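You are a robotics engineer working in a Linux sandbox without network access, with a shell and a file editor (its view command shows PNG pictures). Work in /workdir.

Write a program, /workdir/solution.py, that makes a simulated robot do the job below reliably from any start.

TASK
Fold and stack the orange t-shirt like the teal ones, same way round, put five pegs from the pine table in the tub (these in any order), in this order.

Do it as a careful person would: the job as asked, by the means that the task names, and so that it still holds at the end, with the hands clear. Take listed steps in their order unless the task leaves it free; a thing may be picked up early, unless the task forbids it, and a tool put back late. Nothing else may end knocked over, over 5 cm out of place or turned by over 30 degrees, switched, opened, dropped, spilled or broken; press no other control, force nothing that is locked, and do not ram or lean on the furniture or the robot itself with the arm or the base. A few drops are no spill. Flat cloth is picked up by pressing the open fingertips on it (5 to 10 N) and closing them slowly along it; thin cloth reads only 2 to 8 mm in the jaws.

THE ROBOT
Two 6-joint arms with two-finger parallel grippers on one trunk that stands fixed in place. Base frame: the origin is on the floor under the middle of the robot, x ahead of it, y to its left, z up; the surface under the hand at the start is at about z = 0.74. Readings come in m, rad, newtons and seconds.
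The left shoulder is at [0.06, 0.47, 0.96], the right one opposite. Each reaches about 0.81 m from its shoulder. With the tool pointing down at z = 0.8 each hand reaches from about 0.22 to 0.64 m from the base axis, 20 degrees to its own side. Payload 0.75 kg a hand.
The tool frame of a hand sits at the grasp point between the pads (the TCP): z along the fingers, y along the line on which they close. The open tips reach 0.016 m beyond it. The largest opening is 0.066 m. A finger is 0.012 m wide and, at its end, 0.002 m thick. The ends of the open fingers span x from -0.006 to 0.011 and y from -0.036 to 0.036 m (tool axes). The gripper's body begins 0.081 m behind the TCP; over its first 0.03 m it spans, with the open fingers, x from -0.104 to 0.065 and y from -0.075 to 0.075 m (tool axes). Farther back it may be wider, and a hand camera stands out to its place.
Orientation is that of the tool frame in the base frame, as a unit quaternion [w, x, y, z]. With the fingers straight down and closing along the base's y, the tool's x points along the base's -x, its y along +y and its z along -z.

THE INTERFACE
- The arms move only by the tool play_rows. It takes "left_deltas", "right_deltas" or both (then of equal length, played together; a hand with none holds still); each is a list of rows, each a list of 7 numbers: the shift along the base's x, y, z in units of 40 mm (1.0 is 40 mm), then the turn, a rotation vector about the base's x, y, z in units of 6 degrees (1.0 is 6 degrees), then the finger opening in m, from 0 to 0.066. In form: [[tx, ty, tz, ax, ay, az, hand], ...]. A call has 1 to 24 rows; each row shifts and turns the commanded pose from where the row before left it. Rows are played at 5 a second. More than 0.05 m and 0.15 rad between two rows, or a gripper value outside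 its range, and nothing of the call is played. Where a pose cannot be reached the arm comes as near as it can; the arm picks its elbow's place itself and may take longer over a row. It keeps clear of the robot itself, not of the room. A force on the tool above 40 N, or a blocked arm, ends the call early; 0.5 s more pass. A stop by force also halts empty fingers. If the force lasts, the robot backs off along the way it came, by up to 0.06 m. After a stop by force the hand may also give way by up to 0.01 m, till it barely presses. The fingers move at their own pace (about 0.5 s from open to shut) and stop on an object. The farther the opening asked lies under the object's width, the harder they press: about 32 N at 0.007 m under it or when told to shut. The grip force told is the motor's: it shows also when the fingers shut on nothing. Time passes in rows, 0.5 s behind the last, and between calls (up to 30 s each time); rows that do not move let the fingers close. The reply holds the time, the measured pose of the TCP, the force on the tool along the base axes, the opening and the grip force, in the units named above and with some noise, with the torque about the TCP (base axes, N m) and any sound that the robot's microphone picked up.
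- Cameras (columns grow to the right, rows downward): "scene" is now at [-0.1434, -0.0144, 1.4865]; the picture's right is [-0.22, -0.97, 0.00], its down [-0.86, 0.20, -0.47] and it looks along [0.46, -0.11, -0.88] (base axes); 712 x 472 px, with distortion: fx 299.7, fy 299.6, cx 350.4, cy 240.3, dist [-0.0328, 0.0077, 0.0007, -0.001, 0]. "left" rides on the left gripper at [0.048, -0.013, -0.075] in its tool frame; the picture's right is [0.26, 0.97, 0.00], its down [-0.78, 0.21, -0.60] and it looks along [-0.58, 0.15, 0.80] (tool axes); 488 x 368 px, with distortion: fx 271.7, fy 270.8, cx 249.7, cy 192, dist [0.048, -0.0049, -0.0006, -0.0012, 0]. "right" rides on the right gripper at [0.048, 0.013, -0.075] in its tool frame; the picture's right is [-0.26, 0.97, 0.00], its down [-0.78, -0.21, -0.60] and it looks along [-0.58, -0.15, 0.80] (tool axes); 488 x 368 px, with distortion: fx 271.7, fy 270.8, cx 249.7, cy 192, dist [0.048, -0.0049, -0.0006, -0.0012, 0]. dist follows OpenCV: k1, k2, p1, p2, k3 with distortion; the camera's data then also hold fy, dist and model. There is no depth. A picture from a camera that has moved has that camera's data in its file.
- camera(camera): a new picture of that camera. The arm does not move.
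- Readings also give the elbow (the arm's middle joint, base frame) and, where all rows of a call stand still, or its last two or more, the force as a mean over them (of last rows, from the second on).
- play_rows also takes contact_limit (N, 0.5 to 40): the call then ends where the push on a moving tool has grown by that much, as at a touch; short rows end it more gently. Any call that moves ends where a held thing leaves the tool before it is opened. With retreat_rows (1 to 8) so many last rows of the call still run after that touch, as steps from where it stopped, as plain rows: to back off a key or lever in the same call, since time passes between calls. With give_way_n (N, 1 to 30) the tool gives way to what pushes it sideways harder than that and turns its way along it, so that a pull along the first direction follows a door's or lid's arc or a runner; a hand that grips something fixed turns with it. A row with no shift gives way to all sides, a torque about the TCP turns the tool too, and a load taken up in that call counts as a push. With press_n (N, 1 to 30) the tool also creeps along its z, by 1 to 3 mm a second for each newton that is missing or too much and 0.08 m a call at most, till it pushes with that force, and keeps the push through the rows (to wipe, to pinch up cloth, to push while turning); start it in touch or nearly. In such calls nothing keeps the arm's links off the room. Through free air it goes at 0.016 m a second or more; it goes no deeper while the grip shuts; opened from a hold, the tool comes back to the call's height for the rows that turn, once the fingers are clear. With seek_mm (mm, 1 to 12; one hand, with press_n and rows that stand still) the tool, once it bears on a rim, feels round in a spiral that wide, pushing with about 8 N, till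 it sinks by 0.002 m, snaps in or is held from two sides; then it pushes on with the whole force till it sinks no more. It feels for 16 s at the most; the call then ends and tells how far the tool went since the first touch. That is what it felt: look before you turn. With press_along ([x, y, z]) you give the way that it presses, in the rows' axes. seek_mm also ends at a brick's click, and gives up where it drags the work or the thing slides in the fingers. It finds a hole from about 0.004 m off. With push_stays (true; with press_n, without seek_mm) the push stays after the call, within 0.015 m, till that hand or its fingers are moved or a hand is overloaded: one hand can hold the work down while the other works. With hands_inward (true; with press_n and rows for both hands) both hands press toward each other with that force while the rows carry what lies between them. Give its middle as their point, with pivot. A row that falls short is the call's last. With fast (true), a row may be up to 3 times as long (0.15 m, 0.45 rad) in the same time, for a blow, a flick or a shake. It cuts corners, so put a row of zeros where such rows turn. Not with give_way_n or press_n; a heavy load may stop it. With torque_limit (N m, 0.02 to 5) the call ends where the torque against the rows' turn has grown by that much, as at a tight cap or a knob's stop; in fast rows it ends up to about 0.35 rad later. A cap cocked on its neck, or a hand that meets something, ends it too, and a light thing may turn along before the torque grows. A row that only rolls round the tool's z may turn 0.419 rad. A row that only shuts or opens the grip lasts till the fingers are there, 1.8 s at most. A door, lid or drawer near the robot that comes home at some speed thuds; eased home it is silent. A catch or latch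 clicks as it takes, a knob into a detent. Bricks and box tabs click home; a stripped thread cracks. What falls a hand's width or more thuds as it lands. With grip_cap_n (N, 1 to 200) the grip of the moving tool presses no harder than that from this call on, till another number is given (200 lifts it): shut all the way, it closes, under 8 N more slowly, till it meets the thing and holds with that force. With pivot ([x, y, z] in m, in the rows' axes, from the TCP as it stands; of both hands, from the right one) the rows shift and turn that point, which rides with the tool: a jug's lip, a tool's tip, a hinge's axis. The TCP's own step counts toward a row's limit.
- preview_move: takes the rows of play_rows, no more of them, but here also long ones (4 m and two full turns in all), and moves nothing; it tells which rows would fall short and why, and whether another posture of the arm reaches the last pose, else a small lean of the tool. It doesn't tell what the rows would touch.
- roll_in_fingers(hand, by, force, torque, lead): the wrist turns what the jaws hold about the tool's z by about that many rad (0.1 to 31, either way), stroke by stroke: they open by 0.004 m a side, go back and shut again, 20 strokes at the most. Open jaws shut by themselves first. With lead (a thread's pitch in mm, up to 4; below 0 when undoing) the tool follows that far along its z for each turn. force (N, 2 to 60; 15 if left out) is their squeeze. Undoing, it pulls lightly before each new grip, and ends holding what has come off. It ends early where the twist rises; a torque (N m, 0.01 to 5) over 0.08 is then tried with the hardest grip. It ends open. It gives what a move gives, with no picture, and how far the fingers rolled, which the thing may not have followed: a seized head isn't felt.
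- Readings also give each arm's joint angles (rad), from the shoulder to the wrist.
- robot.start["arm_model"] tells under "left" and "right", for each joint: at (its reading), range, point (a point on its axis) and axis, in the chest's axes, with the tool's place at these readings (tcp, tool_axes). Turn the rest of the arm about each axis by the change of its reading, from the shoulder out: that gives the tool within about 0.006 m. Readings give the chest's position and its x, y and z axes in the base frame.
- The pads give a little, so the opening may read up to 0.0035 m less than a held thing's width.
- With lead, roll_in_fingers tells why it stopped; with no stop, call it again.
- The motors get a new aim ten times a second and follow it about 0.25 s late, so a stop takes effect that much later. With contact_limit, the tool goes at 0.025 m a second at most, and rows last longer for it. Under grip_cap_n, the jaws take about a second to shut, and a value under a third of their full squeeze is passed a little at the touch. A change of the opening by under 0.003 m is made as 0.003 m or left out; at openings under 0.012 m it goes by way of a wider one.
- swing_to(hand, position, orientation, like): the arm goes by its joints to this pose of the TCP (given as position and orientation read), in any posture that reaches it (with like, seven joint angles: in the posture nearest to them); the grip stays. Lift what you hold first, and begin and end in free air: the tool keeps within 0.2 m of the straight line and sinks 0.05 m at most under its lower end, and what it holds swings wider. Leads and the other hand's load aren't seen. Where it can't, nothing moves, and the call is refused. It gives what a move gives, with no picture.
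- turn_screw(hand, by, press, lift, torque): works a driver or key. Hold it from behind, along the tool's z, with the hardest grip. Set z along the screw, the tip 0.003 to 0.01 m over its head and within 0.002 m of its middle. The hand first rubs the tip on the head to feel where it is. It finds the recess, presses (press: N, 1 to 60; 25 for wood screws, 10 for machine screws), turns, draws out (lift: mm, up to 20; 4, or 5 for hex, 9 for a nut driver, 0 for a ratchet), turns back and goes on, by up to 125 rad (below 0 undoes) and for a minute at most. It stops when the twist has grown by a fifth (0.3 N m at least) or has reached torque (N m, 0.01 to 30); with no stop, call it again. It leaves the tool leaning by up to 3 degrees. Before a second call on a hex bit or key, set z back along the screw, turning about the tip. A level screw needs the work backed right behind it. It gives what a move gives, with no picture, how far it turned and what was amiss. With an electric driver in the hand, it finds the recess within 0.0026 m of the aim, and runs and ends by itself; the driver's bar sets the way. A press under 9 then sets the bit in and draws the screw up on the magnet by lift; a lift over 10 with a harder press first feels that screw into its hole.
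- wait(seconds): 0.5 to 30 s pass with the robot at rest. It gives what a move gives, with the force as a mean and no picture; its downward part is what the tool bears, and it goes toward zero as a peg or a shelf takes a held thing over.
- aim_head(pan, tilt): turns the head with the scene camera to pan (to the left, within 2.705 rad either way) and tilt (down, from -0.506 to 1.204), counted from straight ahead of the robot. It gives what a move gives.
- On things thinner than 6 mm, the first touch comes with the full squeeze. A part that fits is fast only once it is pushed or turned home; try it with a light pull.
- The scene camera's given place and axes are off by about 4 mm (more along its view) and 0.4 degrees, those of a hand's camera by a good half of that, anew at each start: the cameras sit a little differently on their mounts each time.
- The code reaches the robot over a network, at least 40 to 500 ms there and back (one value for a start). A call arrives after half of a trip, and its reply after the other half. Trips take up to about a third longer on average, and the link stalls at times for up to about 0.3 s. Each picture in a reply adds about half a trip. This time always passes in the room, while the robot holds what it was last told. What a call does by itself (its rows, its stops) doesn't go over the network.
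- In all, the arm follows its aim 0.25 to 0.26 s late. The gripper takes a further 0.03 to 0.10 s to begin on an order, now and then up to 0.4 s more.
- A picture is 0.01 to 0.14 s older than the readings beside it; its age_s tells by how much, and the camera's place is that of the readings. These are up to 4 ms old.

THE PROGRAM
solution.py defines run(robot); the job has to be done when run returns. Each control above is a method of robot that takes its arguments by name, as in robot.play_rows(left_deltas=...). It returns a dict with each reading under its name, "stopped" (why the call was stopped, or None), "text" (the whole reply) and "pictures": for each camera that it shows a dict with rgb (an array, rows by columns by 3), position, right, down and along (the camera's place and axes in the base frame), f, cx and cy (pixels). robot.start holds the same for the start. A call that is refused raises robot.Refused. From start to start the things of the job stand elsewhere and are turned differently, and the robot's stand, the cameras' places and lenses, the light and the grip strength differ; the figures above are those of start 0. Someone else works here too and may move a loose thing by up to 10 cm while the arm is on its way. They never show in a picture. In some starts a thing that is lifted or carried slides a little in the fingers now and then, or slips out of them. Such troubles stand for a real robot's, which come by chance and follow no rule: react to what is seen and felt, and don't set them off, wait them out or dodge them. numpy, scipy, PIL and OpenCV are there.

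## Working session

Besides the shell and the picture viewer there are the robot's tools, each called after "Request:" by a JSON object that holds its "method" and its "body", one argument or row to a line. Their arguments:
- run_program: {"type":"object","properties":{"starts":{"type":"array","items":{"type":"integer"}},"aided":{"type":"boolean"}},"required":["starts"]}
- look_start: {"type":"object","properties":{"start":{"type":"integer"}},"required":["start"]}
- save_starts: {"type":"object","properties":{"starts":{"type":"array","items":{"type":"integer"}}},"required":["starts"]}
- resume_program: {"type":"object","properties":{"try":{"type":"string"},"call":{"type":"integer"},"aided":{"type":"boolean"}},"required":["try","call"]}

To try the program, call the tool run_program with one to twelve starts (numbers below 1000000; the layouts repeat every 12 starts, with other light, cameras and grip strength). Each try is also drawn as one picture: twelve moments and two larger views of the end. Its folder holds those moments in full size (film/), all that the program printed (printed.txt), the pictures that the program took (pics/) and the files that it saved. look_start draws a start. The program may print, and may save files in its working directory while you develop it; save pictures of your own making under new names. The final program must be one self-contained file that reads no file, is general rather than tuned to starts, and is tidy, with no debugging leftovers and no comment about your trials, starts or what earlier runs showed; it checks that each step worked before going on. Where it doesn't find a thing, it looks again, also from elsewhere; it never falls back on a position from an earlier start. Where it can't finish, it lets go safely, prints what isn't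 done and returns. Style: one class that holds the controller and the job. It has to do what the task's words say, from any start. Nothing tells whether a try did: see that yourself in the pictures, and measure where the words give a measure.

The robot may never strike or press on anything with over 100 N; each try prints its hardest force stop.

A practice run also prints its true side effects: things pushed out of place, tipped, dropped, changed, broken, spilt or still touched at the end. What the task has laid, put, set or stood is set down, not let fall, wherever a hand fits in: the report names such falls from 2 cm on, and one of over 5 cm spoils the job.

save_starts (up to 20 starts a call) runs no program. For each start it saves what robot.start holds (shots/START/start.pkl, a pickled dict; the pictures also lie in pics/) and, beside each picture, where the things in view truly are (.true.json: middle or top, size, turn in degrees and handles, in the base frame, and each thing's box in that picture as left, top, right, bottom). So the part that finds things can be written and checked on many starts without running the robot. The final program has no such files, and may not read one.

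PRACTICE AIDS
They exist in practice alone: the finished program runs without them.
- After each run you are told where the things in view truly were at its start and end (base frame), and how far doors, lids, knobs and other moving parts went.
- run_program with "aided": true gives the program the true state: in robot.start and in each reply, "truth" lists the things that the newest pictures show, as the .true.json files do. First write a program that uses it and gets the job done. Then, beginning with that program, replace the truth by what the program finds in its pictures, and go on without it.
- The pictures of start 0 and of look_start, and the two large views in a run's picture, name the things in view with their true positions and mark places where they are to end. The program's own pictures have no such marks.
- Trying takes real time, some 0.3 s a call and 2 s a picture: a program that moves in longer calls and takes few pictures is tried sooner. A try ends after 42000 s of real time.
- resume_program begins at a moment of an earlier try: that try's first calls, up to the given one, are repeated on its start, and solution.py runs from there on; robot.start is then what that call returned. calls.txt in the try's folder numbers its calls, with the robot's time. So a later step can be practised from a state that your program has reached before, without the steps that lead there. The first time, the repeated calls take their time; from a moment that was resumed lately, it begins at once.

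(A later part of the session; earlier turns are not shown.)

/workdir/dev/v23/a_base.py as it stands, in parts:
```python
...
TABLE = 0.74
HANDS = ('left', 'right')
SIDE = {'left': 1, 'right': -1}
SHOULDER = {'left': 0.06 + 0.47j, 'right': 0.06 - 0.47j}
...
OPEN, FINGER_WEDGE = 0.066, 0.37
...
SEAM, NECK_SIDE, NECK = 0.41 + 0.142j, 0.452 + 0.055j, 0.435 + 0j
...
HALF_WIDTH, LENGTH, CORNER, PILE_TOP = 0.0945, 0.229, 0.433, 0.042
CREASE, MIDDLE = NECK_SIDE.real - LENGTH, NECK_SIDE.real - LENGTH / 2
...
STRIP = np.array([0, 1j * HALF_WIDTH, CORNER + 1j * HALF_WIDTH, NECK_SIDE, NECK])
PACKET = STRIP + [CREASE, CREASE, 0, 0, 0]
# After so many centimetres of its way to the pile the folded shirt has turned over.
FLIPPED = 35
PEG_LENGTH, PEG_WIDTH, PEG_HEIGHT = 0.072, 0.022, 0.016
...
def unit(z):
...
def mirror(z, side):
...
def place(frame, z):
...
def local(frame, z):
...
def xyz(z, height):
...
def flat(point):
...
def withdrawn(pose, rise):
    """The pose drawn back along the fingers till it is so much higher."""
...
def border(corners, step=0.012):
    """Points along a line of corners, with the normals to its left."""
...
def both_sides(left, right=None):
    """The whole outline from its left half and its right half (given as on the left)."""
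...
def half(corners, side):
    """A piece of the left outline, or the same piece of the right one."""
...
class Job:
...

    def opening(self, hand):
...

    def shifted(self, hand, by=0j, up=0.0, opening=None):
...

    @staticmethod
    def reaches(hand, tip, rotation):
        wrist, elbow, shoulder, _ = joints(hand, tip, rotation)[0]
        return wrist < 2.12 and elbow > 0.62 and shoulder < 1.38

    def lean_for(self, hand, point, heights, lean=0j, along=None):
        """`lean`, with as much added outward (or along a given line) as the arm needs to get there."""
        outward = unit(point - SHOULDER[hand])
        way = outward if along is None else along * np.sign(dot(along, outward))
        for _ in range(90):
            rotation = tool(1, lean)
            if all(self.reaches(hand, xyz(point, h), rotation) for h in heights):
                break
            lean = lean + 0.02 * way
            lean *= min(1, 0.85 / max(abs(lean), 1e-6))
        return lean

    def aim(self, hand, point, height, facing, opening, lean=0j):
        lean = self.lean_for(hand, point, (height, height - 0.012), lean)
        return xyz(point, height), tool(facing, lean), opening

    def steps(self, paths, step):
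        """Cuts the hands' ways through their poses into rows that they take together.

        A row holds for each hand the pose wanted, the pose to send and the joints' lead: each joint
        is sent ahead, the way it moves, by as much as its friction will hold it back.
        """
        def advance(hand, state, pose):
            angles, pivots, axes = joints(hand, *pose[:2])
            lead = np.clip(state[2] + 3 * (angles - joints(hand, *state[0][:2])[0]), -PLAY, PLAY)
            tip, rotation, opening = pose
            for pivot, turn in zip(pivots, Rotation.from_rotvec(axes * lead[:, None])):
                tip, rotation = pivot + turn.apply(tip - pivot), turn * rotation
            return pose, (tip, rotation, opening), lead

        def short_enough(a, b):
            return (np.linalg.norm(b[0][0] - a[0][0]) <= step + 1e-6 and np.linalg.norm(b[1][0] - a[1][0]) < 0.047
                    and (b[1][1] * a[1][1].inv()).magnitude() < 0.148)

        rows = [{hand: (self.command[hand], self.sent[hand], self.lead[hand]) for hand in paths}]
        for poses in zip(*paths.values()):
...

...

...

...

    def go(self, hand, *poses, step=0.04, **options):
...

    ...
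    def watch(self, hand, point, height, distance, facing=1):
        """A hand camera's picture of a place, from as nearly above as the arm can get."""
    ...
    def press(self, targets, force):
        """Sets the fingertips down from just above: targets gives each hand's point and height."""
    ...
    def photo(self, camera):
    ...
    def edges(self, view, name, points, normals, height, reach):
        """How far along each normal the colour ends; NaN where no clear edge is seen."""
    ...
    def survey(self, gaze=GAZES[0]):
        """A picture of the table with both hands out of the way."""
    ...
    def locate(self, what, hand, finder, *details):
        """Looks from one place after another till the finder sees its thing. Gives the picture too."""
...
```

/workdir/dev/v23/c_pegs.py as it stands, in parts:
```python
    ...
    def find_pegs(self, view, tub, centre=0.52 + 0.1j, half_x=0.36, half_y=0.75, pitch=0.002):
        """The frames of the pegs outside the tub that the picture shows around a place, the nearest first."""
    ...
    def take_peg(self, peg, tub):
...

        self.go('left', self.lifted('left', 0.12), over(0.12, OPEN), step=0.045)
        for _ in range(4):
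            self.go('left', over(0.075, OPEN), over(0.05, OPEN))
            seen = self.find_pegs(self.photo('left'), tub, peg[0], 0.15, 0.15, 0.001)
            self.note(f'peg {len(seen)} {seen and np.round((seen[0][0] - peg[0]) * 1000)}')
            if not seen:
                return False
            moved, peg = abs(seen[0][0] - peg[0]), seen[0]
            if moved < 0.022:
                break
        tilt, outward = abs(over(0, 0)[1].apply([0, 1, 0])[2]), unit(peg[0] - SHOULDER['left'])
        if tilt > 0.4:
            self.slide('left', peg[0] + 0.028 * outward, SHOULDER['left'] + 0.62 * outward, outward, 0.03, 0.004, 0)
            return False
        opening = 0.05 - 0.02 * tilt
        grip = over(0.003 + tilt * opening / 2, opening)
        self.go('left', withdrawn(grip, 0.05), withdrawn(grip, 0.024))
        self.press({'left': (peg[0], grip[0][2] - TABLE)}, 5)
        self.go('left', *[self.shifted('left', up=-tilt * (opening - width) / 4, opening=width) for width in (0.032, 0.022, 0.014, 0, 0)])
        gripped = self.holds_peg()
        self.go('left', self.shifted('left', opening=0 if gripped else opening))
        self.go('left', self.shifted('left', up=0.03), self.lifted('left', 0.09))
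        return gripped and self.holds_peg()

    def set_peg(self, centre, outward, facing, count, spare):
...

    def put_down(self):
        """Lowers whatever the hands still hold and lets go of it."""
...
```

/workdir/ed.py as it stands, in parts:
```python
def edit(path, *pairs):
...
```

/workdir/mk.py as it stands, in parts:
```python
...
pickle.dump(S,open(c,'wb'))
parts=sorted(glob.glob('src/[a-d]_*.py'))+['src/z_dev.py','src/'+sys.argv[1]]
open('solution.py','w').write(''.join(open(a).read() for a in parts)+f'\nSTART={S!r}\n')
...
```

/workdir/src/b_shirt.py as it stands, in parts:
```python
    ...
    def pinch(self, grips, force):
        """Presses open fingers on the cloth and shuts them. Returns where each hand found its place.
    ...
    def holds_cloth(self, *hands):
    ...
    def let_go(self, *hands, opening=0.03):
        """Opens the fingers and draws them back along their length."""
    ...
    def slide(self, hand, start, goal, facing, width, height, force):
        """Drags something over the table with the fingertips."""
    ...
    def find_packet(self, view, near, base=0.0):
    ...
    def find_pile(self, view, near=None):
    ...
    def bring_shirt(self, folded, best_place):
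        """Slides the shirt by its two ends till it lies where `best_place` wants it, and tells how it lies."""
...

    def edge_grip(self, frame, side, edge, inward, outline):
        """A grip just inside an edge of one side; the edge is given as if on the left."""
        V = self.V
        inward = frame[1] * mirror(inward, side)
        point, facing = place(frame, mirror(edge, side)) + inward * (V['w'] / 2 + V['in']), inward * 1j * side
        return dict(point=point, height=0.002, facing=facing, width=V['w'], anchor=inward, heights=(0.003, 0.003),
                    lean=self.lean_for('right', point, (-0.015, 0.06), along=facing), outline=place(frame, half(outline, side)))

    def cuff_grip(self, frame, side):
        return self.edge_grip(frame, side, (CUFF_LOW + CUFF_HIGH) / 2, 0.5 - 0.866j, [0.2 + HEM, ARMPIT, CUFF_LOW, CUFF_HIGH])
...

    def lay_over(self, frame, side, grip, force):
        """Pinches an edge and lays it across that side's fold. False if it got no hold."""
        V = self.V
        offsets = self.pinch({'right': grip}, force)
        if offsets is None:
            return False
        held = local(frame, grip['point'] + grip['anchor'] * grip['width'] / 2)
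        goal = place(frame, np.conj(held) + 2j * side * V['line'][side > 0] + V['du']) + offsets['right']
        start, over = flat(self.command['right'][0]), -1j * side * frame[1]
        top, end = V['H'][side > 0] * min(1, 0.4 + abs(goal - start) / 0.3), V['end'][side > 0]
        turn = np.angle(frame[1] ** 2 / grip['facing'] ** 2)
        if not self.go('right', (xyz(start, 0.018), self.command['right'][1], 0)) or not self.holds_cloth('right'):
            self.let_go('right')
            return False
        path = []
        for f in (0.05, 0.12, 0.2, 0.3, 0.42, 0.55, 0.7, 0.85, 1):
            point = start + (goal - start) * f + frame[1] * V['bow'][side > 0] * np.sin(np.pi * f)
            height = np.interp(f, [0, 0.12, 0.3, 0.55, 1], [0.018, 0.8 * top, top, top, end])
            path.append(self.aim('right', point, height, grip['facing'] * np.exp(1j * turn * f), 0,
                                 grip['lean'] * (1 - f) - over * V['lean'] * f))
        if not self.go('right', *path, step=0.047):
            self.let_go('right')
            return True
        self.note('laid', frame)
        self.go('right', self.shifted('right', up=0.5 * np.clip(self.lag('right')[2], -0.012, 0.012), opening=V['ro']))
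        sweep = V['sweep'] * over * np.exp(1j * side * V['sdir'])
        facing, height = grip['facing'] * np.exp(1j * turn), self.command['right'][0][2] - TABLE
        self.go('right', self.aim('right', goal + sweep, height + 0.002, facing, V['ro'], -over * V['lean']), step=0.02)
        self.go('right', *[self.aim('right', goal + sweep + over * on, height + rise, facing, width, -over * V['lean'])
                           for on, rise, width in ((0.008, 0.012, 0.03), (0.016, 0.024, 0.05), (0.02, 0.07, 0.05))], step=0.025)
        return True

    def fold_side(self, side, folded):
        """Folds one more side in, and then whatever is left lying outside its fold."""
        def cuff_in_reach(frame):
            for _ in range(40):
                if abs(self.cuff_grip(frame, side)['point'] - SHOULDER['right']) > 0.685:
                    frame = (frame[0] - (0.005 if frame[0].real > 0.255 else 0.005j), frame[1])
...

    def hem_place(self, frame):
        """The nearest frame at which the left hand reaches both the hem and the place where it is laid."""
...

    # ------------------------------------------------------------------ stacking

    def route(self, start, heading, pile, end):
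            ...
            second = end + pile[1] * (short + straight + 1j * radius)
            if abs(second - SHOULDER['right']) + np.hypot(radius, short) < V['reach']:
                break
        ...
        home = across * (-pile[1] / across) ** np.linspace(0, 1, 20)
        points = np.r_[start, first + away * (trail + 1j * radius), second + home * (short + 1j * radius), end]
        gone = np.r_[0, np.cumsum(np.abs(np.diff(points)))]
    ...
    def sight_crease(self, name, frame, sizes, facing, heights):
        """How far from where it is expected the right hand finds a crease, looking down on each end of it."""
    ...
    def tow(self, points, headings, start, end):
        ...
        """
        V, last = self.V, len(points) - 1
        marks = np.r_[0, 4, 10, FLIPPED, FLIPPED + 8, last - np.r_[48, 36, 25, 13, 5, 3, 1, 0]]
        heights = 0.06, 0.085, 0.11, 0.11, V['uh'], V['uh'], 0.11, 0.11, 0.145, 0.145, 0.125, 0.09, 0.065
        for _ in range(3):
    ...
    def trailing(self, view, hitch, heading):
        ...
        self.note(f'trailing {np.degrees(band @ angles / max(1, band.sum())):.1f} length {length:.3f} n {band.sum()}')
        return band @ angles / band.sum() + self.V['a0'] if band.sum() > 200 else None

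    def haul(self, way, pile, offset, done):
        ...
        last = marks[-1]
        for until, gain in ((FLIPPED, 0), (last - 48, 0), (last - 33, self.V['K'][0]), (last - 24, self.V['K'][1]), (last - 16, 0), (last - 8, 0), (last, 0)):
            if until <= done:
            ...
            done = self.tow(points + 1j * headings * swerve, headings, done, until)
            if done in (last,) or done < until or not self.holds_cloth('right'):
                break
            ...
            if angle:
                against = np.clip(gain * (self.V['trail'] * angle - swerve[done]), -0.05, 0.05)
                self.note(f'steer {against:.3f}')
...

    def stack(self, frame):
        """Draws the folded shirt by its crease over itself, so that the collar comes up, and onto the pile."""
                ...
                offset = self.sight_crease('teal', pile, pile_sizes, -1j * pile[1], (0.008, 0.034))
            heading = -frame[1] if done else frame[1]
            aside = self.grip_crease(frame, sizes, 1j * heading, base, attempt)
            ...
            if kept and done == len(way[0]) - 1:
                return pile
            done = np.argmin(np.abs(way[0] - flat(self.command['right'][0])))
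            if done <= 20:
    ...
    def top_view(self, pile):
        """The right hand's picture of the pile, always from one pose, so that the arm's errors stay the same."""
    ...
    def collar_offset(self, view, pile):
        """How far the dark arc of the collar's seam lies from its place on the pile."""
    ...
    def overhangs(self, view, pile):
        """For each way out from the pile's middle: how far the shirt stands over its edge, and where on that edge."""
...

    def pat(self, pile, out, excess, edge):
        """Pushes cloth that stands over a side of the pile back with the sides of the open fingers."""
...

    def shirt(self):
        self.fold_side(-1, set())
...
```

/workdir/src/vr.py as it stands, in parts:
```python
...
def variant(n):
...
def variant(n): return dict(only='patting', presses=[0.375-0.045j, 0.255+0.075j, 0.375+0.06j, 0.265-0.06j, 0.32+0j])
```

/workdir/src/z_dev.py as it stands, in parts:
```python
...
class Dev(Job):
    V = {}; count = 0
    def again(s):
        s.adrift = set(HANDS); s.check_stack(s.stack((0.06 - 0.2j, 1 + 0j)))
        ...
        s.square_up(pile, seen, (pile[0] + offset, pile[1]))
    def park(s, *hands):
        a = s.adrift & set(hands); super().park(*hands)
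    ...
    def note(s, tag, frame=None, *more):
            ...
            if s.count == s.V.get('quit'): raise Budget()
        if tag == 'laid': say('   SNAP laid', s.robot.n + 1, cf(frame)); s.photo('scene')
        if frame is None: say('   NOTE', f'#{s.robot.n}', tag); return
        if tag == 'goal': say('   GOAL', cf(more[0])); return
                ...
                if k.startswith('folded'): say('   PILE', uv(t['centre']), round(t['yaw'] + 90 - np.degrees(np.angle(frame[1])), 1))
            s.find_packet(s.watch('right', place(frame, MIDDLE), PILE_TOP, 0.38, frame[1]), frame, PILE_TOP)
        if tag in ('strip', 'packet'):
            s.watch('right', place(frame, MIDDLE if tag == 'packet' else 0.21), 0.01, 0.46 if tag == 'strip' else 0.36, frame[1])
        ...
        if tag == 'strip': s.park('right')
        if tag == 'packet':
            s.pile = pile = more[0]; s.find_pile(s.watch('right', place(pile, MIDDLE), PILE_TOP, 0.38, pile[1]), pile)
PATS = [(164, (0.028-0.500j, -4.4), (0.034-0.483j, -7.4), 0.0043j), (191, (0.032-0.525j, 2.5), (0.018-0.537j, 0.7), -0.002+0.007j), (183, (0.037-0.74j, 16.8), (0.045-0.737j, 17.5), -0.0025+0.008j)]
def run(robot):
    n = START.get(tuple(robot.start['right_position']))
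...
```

View /tmp/a.png

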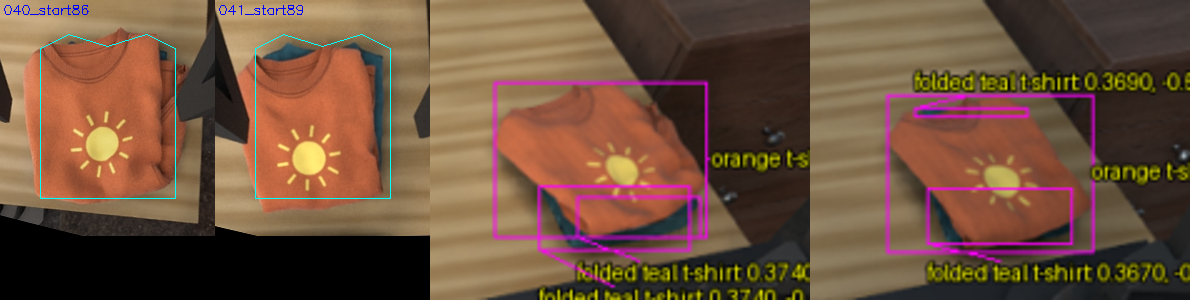

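```bash
cd /workdir && python3 - <<'E'
from ed import edit
edit('src/b_shirt.py',
("    def edge_grip(self","    def cuff_grip"),'''    def edge_grip(self, frame, side, edge, inward, outline):
        """A grip just inside an edge of one side; the edge is given as if on the left."""
        inward, width = frame[1] * mirror(inward, side), 0.036
        point, facing = place(frame, mirror(edge, side)) + inward * width / 2, inward * 1j * side
        return dict(point=point, height=0.002, facing=facing, width=width, anchor=inward,
                    lean=self.lean_for('right', point, (-0.015, 0.06), along=facing),
                    outline=place(frame, half(outline, side)), heights=(0.003, 0.003))

''',
("    def lay_over(self","    def fold_side"),'''    def lay_over(self, frame, side, grip, force):
        """Pinches an edge and lays it across that side's fold. False if it got no hold.

        It is laid a little toward the collar: so the shirt tapers, and its hem will fit under its shoulders.
        """
        offsets = self.pinch({'right': grip}, force)
        if offsets is None:
            return False
        start, over = flat(self.command['right'][0]), -1j * side * frame[1]
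        if not self.go('right', (xyz(start, 0.018), self.command['right'][1], 0)) or not self.holds_cloth('right'):
            self.let_go('right')
            return False
        fold, top, bow, end = (0.097, 0.06, 0.014, 0.028) if side > 0 else (0.092, 0.055, 0.011, 0.027)
        held = local(frame, grip['point'] + grip['anchor'] * grip['width'] / 2)
        goal = place(frame, np.conj(held) + 2j * side * fold + 0.025) + offsets['right']
        top *= min(1, 0.4 + abs(goal - start) / 0.3)
        turn, lean, path = frame[1] ** 2 / grip['facing'] ** 2, -0.61 * over, []
        for f in (0.05, 0.12, 0.2, 0.3, 0.42, 0.55, 0.7, 0.85, 1):
            point = start + (goal - start) * f - frame[1] * bow * np.sin(np.pi * f)
            height = np.interp(f, [0, 0.12, 0.3, 0.55, 1], [0.018, 0.8 * top, top, top, end])
            path.append(self.aim('right', point, height, grip['facing'] * turn ** f, 0,
                                 grip['lean'] * (1 - f) + lean * f))
        if not self.go('right', *path, step=0.047):
            self.let_go('right')
            return True

        def leaving(on, rise, opening):
            return self.aim('right', goal + over * (0.04 * np.exp(0.3j * side) + on), height + rise,
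                            grip['facing'] * turn, opening, lean)

        self.go('right', self.shifted('right', up=0.5 * np.clip(self.lag('right')[2], -0.012, 0.012), opening=0.012))
        height = self.command['right'][0][2] - TABLE
        self.go('right', leaving(0, 0.002, 0.012), step=0.02)
        self.go('right', leaving(0.008, 0.012, 0.03), leaving(0.016, 0.024, 0.05), leaving(0.02, 0.07, 0.05), step=0.025)
        return True

''',
("    def hem_place(self","    # ------------------------------------------------------------------ stacking"),'''    @staticmethod
    def hem_place(frame):
        """The nearest frame at which the left hand reaches both the hem and the place where it is laid."""
        direction = np.exp(1j * np.clip(np.angle(frame[1]), 0, 0.16))
        origin = place(frame, 0.36) - 0.36 * direction
        origin += direction * max(0, 0.243 - place((origin, direction), 0.09j).real)
        for _ in range(60):
            taken = origin + direction * (0.03 + 0.07j)
            laid = origin + direction * ((COLLAR_X - origin.real) / direction.real - 0.045 + 0.07j)
            if abs(taken - SHOULDER['left']) < 0.645 and abs(laid - SHOULDER['left']) < 0.675:
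                break
            origin += 0.005j
        return origin, direction

    def hem_grip(self, frame, sizes, hand, inset):
        """A grip on that hand's corner of the hem, with the fingers pointing inward so that both hands have room."""
        side, (wide, taper, longer), width = SIDE[hand], sizes, 0.05
        inward, corner = -1j * side * frame[1], -np.clip(longer, -0.02, 0.01) + 1j * (HALF_WIDTH + wide + taper)
        point = place(frame, mirror(corner + inset, side))
        lean = self.lean_for(hand, point, (-0.01, 0.07), 0.44 * inward, along=inward)
        return dict(point=point, height=0.002 + width / 2 * np.sin(abs(lean)), facing=frame[1], width=width, anchor=0j,
                    lean=lean, outline=place(frame, half([corner.real + 0.02j, corner, corner + 0.07], side)),
                    heights=(0.005, 0.01))

    def take_hem(self, frame, sizes, attempt):
        """Lifts the hem by its corners. Gives where on the shirt each hand holds it, or None."""
        grips = {hand: self.hem_grip(frame, sizes, hand, 0.012 - 0.01j + 0.005 * attempt * (1 - 1j)) for hand in HANDS}
        offsets = self.pinch(grips, 9 + attempt)
        if offsets is None:
            return None
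        lifted = self.move({hand: [self.shifted(hand, 0.01 * frame[1], 0.03)] for hand in HANDS}, 0.02)
        if lifted and self.holds_cloth(*HANDS):
            return {hand: 1j * local(frame, grips[hand]['point']).imag + offsets[hand] / frame[1] for hand in HANDS}
        self.let_go(*HANDS)
        return None

    def lay_hem(self, view, frame, sizes, held, reach):
        """Draws the shirt nearer by the hem and lays that on its upper half.

        Gives the shirt's new frame and whether both hands kept hold.
        """
        def pose(hand, along, height, inward):
            tip, rotation, _ = self.aim(hand, place(frame, along + held[hand]), height, frame[1], 0,
                                        -1j * SIDE[hand] * frame[1] * inward)
            return tip + np.clip(self.lag(hand), -0.02, 0.02), rotation, 0

        def carry(*stops):
            for rest in (stops, stops[-1:]):
                if not any(map(self.holds_cloth, HANDS)):
                    break
                if self.move({hand: [pose(hand, *stop) for stop in rest] for hand in HANDS}, 0.03):
                    break

        shoulders, normals = border(place(frame, both_sides(STRIP[1:] + [0.33 + 1j * sizes[0], 1j * sizes[0], 0, 0])), 0.005)
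        shoulders += normals * self.edges(view, 'orange', shoulders, normals, 0.006, 0.025)
        known = ~np.isnan(shoulders)
        back = (HEM_X - frame[0].real) / frame[1].real
        drawn = frame[1] * min(0, back + COLLAR_X - HEM_X - NECK.real)
        carry((max(back, 0.01), 0.13, 0.55))
        carry((back, 0.228, 0.84))
        drift, seen = self.offset(self.photo('scene'), 'orange', shoulders[known] + drawn, normals[known],
                                  (0.006, 0.006), 0.04)
        self.note('top', (frame[0] + drawn, frame[1]), drift / frame[1], seen / frame[1])
        frame = (frame[0] + drawn + drift * (len(seen) >= 5), frame[1])
        carry((0.215, 0.175, 0.5), (0.295, 0.12, 0.42), (0.35, 0.065, 0.38))
        kept = self.holds_cloth(*HANDS)
        carry((reach, 0.03, 0.38))
        self.let_go(*HANDS, opening=0.025)
        return frame, kept

    def shows_crease(self, frame):
        """Whether the shirt near this frame ends about where a folded one does."""
        view = self.survey()
        found = self.find_packet(view, frame)
        crease = border(place(found[0] if found else frame, CREASE + np.array([-0.08j, 0.08j])))
        return np.mean(np.isfinite(self.edges(view, 'orange', *crease, 0.008, 0.035))) > 0.5

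    def fold_hem(self):
        """Folds the shirt in half with both hands and gives its frame."""
        for attempt in range(4):
            view, frame, sizes = self.bring_shirt({1, -1}, self.hem_place)
            self.note('strip', frame)
            held = self.take_hem(frame, sizes, attempt)
            if held:
                frame, kept = self.lay_hem(view, frame, sizes, held, 0.35 - 0.005 * attempt)
                if kept or self.shows_crease(frame):
                    return frame
        raise RuntimeError('the hem could not be folded up')

''',
"""        V = self.V
        radius, trail = V['R'], V['trail']
        first = start + heading * (0.01 * FLIPPED - trail - 1j * radius)
        for straight in np.arange(V['straight'], 0.055, -0.01):
            short = np.interp(straight, [0.08, 0.16], [0.095, trail])""","""        radius = 0.08
        first = start + heading * (0.01 * FLIPPED - TRAIL - 1j * radius)
        for straight in np.arange(0.22, 0.055, -0.01):
            short = np.interp(straight, [0.08, 0.16], [0.095, TRAIL])""",
"V['reach']","0.68","away * (trail + 1j","away * (TRAIL + 1j",
"V, last = self.V, len(points) - 1","last = len(points) - 1","V['uh'], V['uh']","0.098, 0.098","self.V['a0']","0.2",
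"(last - 33, self.V['K'][0]), (last - 24, self.V['K'][1]), (last - 16, 0), (last - 8, 0), (last, 0))","(last - 33, 1), (last - 24, 1.5), (last, 0))",
"done in (last,)","done == last","self.V['trail'] * angle","TRAIL * angle",
("    def stack(self, frame):","            heading = -frame[1]"),'''    def sight_pile(self):
        """The pile's frame, and within it the frame at which the top view shows the pile."""
        for _ in range(3):
            pile, sizes = self.locate('the teal pile', 'right', self.find_pile)[1]
            seen = self.find_pile(self.top_view(pile), pile)
            if seen and abs(place(seen[0], MIDDLE) - place(pile, MIDDLE)) < 0.06:
                return pile, sizes, (local(pile, seen[0][0]), seen[0][1] / pile[1])
        raise RuntimeError('the hand could not see the teal pile')

    def stack(self, frame):
        """Draws the folded shirt by its crease over itself, so that the collar comes up, and onto the pile.

        Gives the pile's frame for the scene camera, in the top view and for the fingers.
        """
        done, base = 0, 0.0
        pile, pile_sizes, bias = self.sight_pile()
        offset = self.sight_crease('teal', pile, pile_sizes, -1j * pile[1], (0.008, 0.034))
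        for attempt in range(4):
            _, (frame, sizes) = self.locate('the folded shirt', 'right', self.find_packet, frame, base)
            self.note('regrip' if attempt else 'packet', frame, pile)
''',"V['eu']","0.007",
"                return pile\n","                return pile, (place(pile, bias[0]), pile[1] * bias[1]), (pile[0] + offset, pile[1])\n",
("    def pat(self, pile","    def shirt(self)"),'''    def stroke(self, pile, collar, error):
        """Draws the shirt back over the pile by its error, with the fingertips on its chest."""
        start = 0.365 + 1j * collar.imag - 0.03 * unit(error)
        start -= max(0, start.real - 0.378)
        goal = start - unit(error) * min(1.3 * abs(error), 0.035)
        self.slide('right', place(pile, start), place(pile, goal), -1j * pile[1], 0.05, PILE_TOP + 0.003, 6)

    def flatten(self, pile):
        """Presses the folds of the stacked shirt down with the open fingertips."""
        for point in place(pile, np.array([0.375 - 0.055j, 0.266 - 0.064j, 0.266, 0.266 + 0.064j, 0.375 + 0.055j])):
            self.go('right', self.lifted('right', 0.11),
                    *[self.aim('right', point, height, -1j * pile[1], 0.045) for height in (0.11, 0.075)])
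            self.press({'right': (point, PILE_TOP + 0.004)}, 4)

    def pat(self, pile, out, excess, edge):
        """Pushes cloth that stands over a side of the pile back with the sides of the open fingers."""
        def pose(point, height):
            return self.aim('right', point, height, -1j * pile[1], 0.05)

        start, goal = place(pile, edge + out * (excess + 0.025)), place(pile, edge - out * 0.005)
        self.go('right', pose(start, 0.14), pose(start, PILE_TOP))
        lag = self.lag('right')
        height = PILE_TOP + 0.009 + lag[2]
        self.go('right', pose(goal + flat(lag), height), step=0.01)
        self.go('right', pose(start, height), pose(start, 0.14), step=0.025)

    def square_up(self, pile, pile_seen, pile_felt):
        """Strokes the shirt to the middle of the pile, presses it flat and pats its sides in."""
        strokes, pats, pressed = 3, 3, False
        while True:
            view = self.top_view(pile)
            self.note('pat', pile, pile_seen)
            collar, over = self.collar_offset(view, pile_seen), self.overhangs(view, pile_seen)
            ahead, behind, left, right = (excess for excess, _ in over.values())
            error = complex((ahead - behind) / 2, collar.imag / 2 + (left - right) / 4)
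            if strokes and abs(error) > (0.017 if pressed else 0.012):
                self.stroke(pile_felt, collar, error)
                strokes -= 1
            elif not pressed:
                self.flatten(pile_felt)
                pressed = True
            elif pats and max(left, right, left + right - 0.003) > 0.017:
                out = 1j if left > right else -1j
                self.pat(pile_felt, out, *over[out])
                pats -= 1
            elif max(ahead, behind, left, right, abs(ahead + behind), abs(left + right)) > 0.025:
                raise RuntimeError('the shirt does not lie square on the pile')
            else:
                return

''')
edit('src/a_base.py',"# After so many centimetres of its way to the pile the folded shirt has turned over.\nFLIPPED = 35",
"""# How far ahead of the robot the lifted hem is held, and the collar then lies.
HEM_X, COLLAR_X = 0.2, 0.49
# The towed shirt has turned over after so many centimetres, and it pivots so far (m) behind the hand.
FLIPPED, TRAIL = 35, 0.124""")
edit('src/c_pegs.py',("        self.go('left', self.lifted('left', 0.12), over(0.12, OPEN), step=0.045)","        self.press({'left': (peg[0]"),
'''        self.go('left', self.lifted('left', 0.12), over(0.12, OPEN), step=0.045)
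        grip = None
        for _ in range(6):
            if grip:
                self.go('left', withdrawn(grip, 0.05), withdrawn(grip, 0.026))
            else:
                self.go('left', self.lifted('left', 0.05), over(0.075, OPEN), over(0.05, OPEN))
            seen = self.find_pegs(self.photo('left'), tub, peg[0], 0.15, 0.15, 0.001)
            self.note(f'peg {bool(grip)} {len(seen)} {seen and np.round(local(peg, seen[0][0]) * 1000)}')
            if not seen:
                return False
            moved = local(peg, seen[0][0])
            if grip and abs(moved.imag) < 0.012 and abs(moved.real) < 0.022:
                break
            peg = seen[0]
            tilt, outward = abs(over(0, 0)[1].apply([0, 1, 0])[2]), unit(peg[0] - SHOULDER['left'])
            opening = 0.05 - 0.02 * tilt
            grip = over(0.003 + tilt * opening / 2, opening) if abs(moved) < 0.022 and not grip else None
            if grip and tilt > 0.4:
                self.slide('left', peg[0] + 0.028 * outward, SHOULDER['left'] + 0.62 * outward, outward, 0.03, 0.004, 0)
                return False
        else:
            return False
''',
("    def put_down(self):",""),'''    def stand_clear(self):
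        """Lowers whatever the hands still hold, lets go of it and takes them away."""
        for hand in HANDS:
            if self.command[hand][2] == 0:
                drop = self.command[hand][0][2] - TABLE - 0.015
                self.go(hand, self.shifted(hand, up=-drop), step=0.01, contact_limit=10)
                self.let_go(hand)
        self.park(*HANDS)

    def run(self):
        clear = ('taking the hands clear', self.stand_clear)
        for name, step in (('folding and stacking the shirt', self.shirt), clear,
                           ('putting five pegs in the tub', self.pegs), clear):
            try:
                step()
            except (RuntimeError, self.robot.Refused) as trouble:
                print(f'Not done: {name}; {trouble}.')
''')
edit('src/z_dev.py',("    def again(s):","    def park(s"),'''    def square_up(s, pile, *a):
        try: super().square_up(pile, *a)
        finally: s.survey(); s.note('stacked'); s.note('end', pile)
''',("        if tag == 'packet':\n","def run(robot)"),"        if tag == 'packet': s.pile = more[0]\n",
"        if tag == 'laid': say('   SNAP laid', s.robot.n + 1, cf(frame)); s.photo('scene')\n","")
open('src/v24.py','w').write("BASE = {}\ndef variant(n):\n    return {}\n")
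E
grep -n "V\[\|self.V" src/[a-c]_*.py; python3 mk.py v24.py; cat dry.py | head -50; python3 dry.py 0,3
```

```text
src/c_pegs.py:113:            spare = self.V['th'] + np.clip(abs(tub[0] - home) - 0.003, 0, 0.02)
# dry run against a fake robot: catches code errors and row-limit / reach problems
import sys,pickle,numpy as np,os
from scipy.spatial.transform import Rotation as Rot
src=open('solution.py').read(); os.chdir('/tmp')
class Fake:
    class Refused(Exception): pass
    def __init__(s,n): s.start=pickle.load(open(f'/workdir/shots/{n}/start.pkl','rb')); s.r=dict(s.start); s.rows=0
    def play_rows(s,**k):
        s.r=dict(s.r)
        for h in ('left','right'):
            rows=k.get(h+'_deltas')
            if rows is None: continue
            assert 1<=len(rows)<=24; s.rows+=len(rows)
            p=np.array(s.r[h+'_position']); q=s.r[h+'_orientation']; R=Rot.from_quat([*q[1:],q[0]])
            for r in rows:
                d=np.array(r[:3])*0.04; a=np.array(r[3:6])*np.radians(6); assert np.linalg.norm(d)<=0.05 and np.linalg.norm(a)<=0.15 and 0<=r[6]<=0.066,r
                p=p+d; R=Rot.from_rotvec(a)*R
                w=p-R.apply([0,0,0.1997])-[0.06,0.47*(1 if h=='left' else -1),0.96]; n=np.linalg.norm(w)
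                if n>0.6 or np.arccos(w[2]/n)-np.arccos((0.3059**2+n*n-0.2999**2)/(2*0.3059*n))>1.415: print('   reach',h,p.round(3),n.round(3),sys._getframe(4).f_code.co_name,sys._getframe(5).f_code.co_name)
            q=R.as_quat(); s.r.update({h+'_position':p.tolist(),h+'_orientation':[q[3],*q[:3]],h+'_opening':max(r[6],s.thick),h+'_contact_force':[0,0,14]})
        return s.r
    thick=0.012
    def preview_move(s,**k): return dict(text='every row is in reach')
    def camera(s,camera): return s.start
    def __getattr__(s,n): return lambda **k: s.r
for n in map(int,sys.argv[1].split(',')):
    g={}; exec(src,g); f=Fake(n)
    g['Job'].peek=lambda *a,**k: 0.002+0j
    J=g['Job']; sg=J.stray_grip; cnt=[0]
    def stray(self,*a):
        cnt[0]+=1; return sg(self,*a) if cnt[0]==1 else None
    J.stray_grip=stray; J.find_packet=lambda self,view,near,base=0: (near,np.zeros(2))
    fp=J.find_pile; J.find_pile=lambda self,view,near=None: fp(self,view) or ((0.1-0.55j,1),np.zeros(2))
    fs=J.find_shirt; J.find_shirt=lambda self,view,folded: fs(self,view,set())
    J.check_stack=lambda *a: None; J.find_tub=lambda self,view: (0.74+0.27j,np.exp(0.1j))
    g['run'](f); print(n,'rows',f.rows)
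Not done: folding and stacking the shirt; the hand could not see the teal pile.Traceback (most recent call last):
  File "/workdir/dry.py", line 36, in <module>
    g['run'](f); print(n,'rows',f.rows)
    ~~~~~~~~^^^
  File "<string>", line 1192, in run
  File "<string>", line 1118, in run
  File "<string>", line 1092, in pegs
KeyError: 'th'
```

```bash
cd /workdir && sed -i "s/self.V\['th'\]/0.004/" src/c_pegs.py && python3 - <<'E'
from ed import edit
edit('dry.py',"J.find_pile=lambda self,view,near=None: fp(self,view) or","J.find_pile=lambda self,view,near=None: (near,np.zeros(2)) if near else fp(self,view) or",
"J.check_stack=lambda *a: None;","J.collar_offset=lambda *a: 0.03j; J.overhangs=lambda *a: {o:(0.02,0.3375+0.1*o) for o in (1,-1,1j,-1j)};")
edit('q.py',"a=re.findall(r'FIND #\\d+ right teal '+F,T); b=re.findall(r'FIND #(\\d+) right orange',T)","a=re.findall(r'FIND #\\d+ right teal '+F,T); b=re.findall(r'SNAP pat (\\d+)',T) or re.findall(r'FIND #(\\d+) right orange',T)")
edit('sn.py',"b=re.findall(r'FIND #(\\d+) right orange',L)","b=re.findall(r'SNAP pat (\\d+)',L) or re.findall(r'FIND #(\\d+) right orange',L)")
edit('src/z_dev.py',"            s.find_packet(s.watch('right', place(frame, MIDDLE), PILE_TOP, 0.38, frame[1]), frame, PILE_TOP)\n","")
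E
python3 mk.py v24.py; python3 dry.py 0,3
```

```text
Not done: folding and stacking the shirt; the shirt does not lie square on the pile.
0 rows 1618
Not done: folding and stacking the shirt; the shirt does not lie square on the pile.
Not done: putting five pegs in the tub; only 0 pegs are in the tub.
3 rows 1682
```

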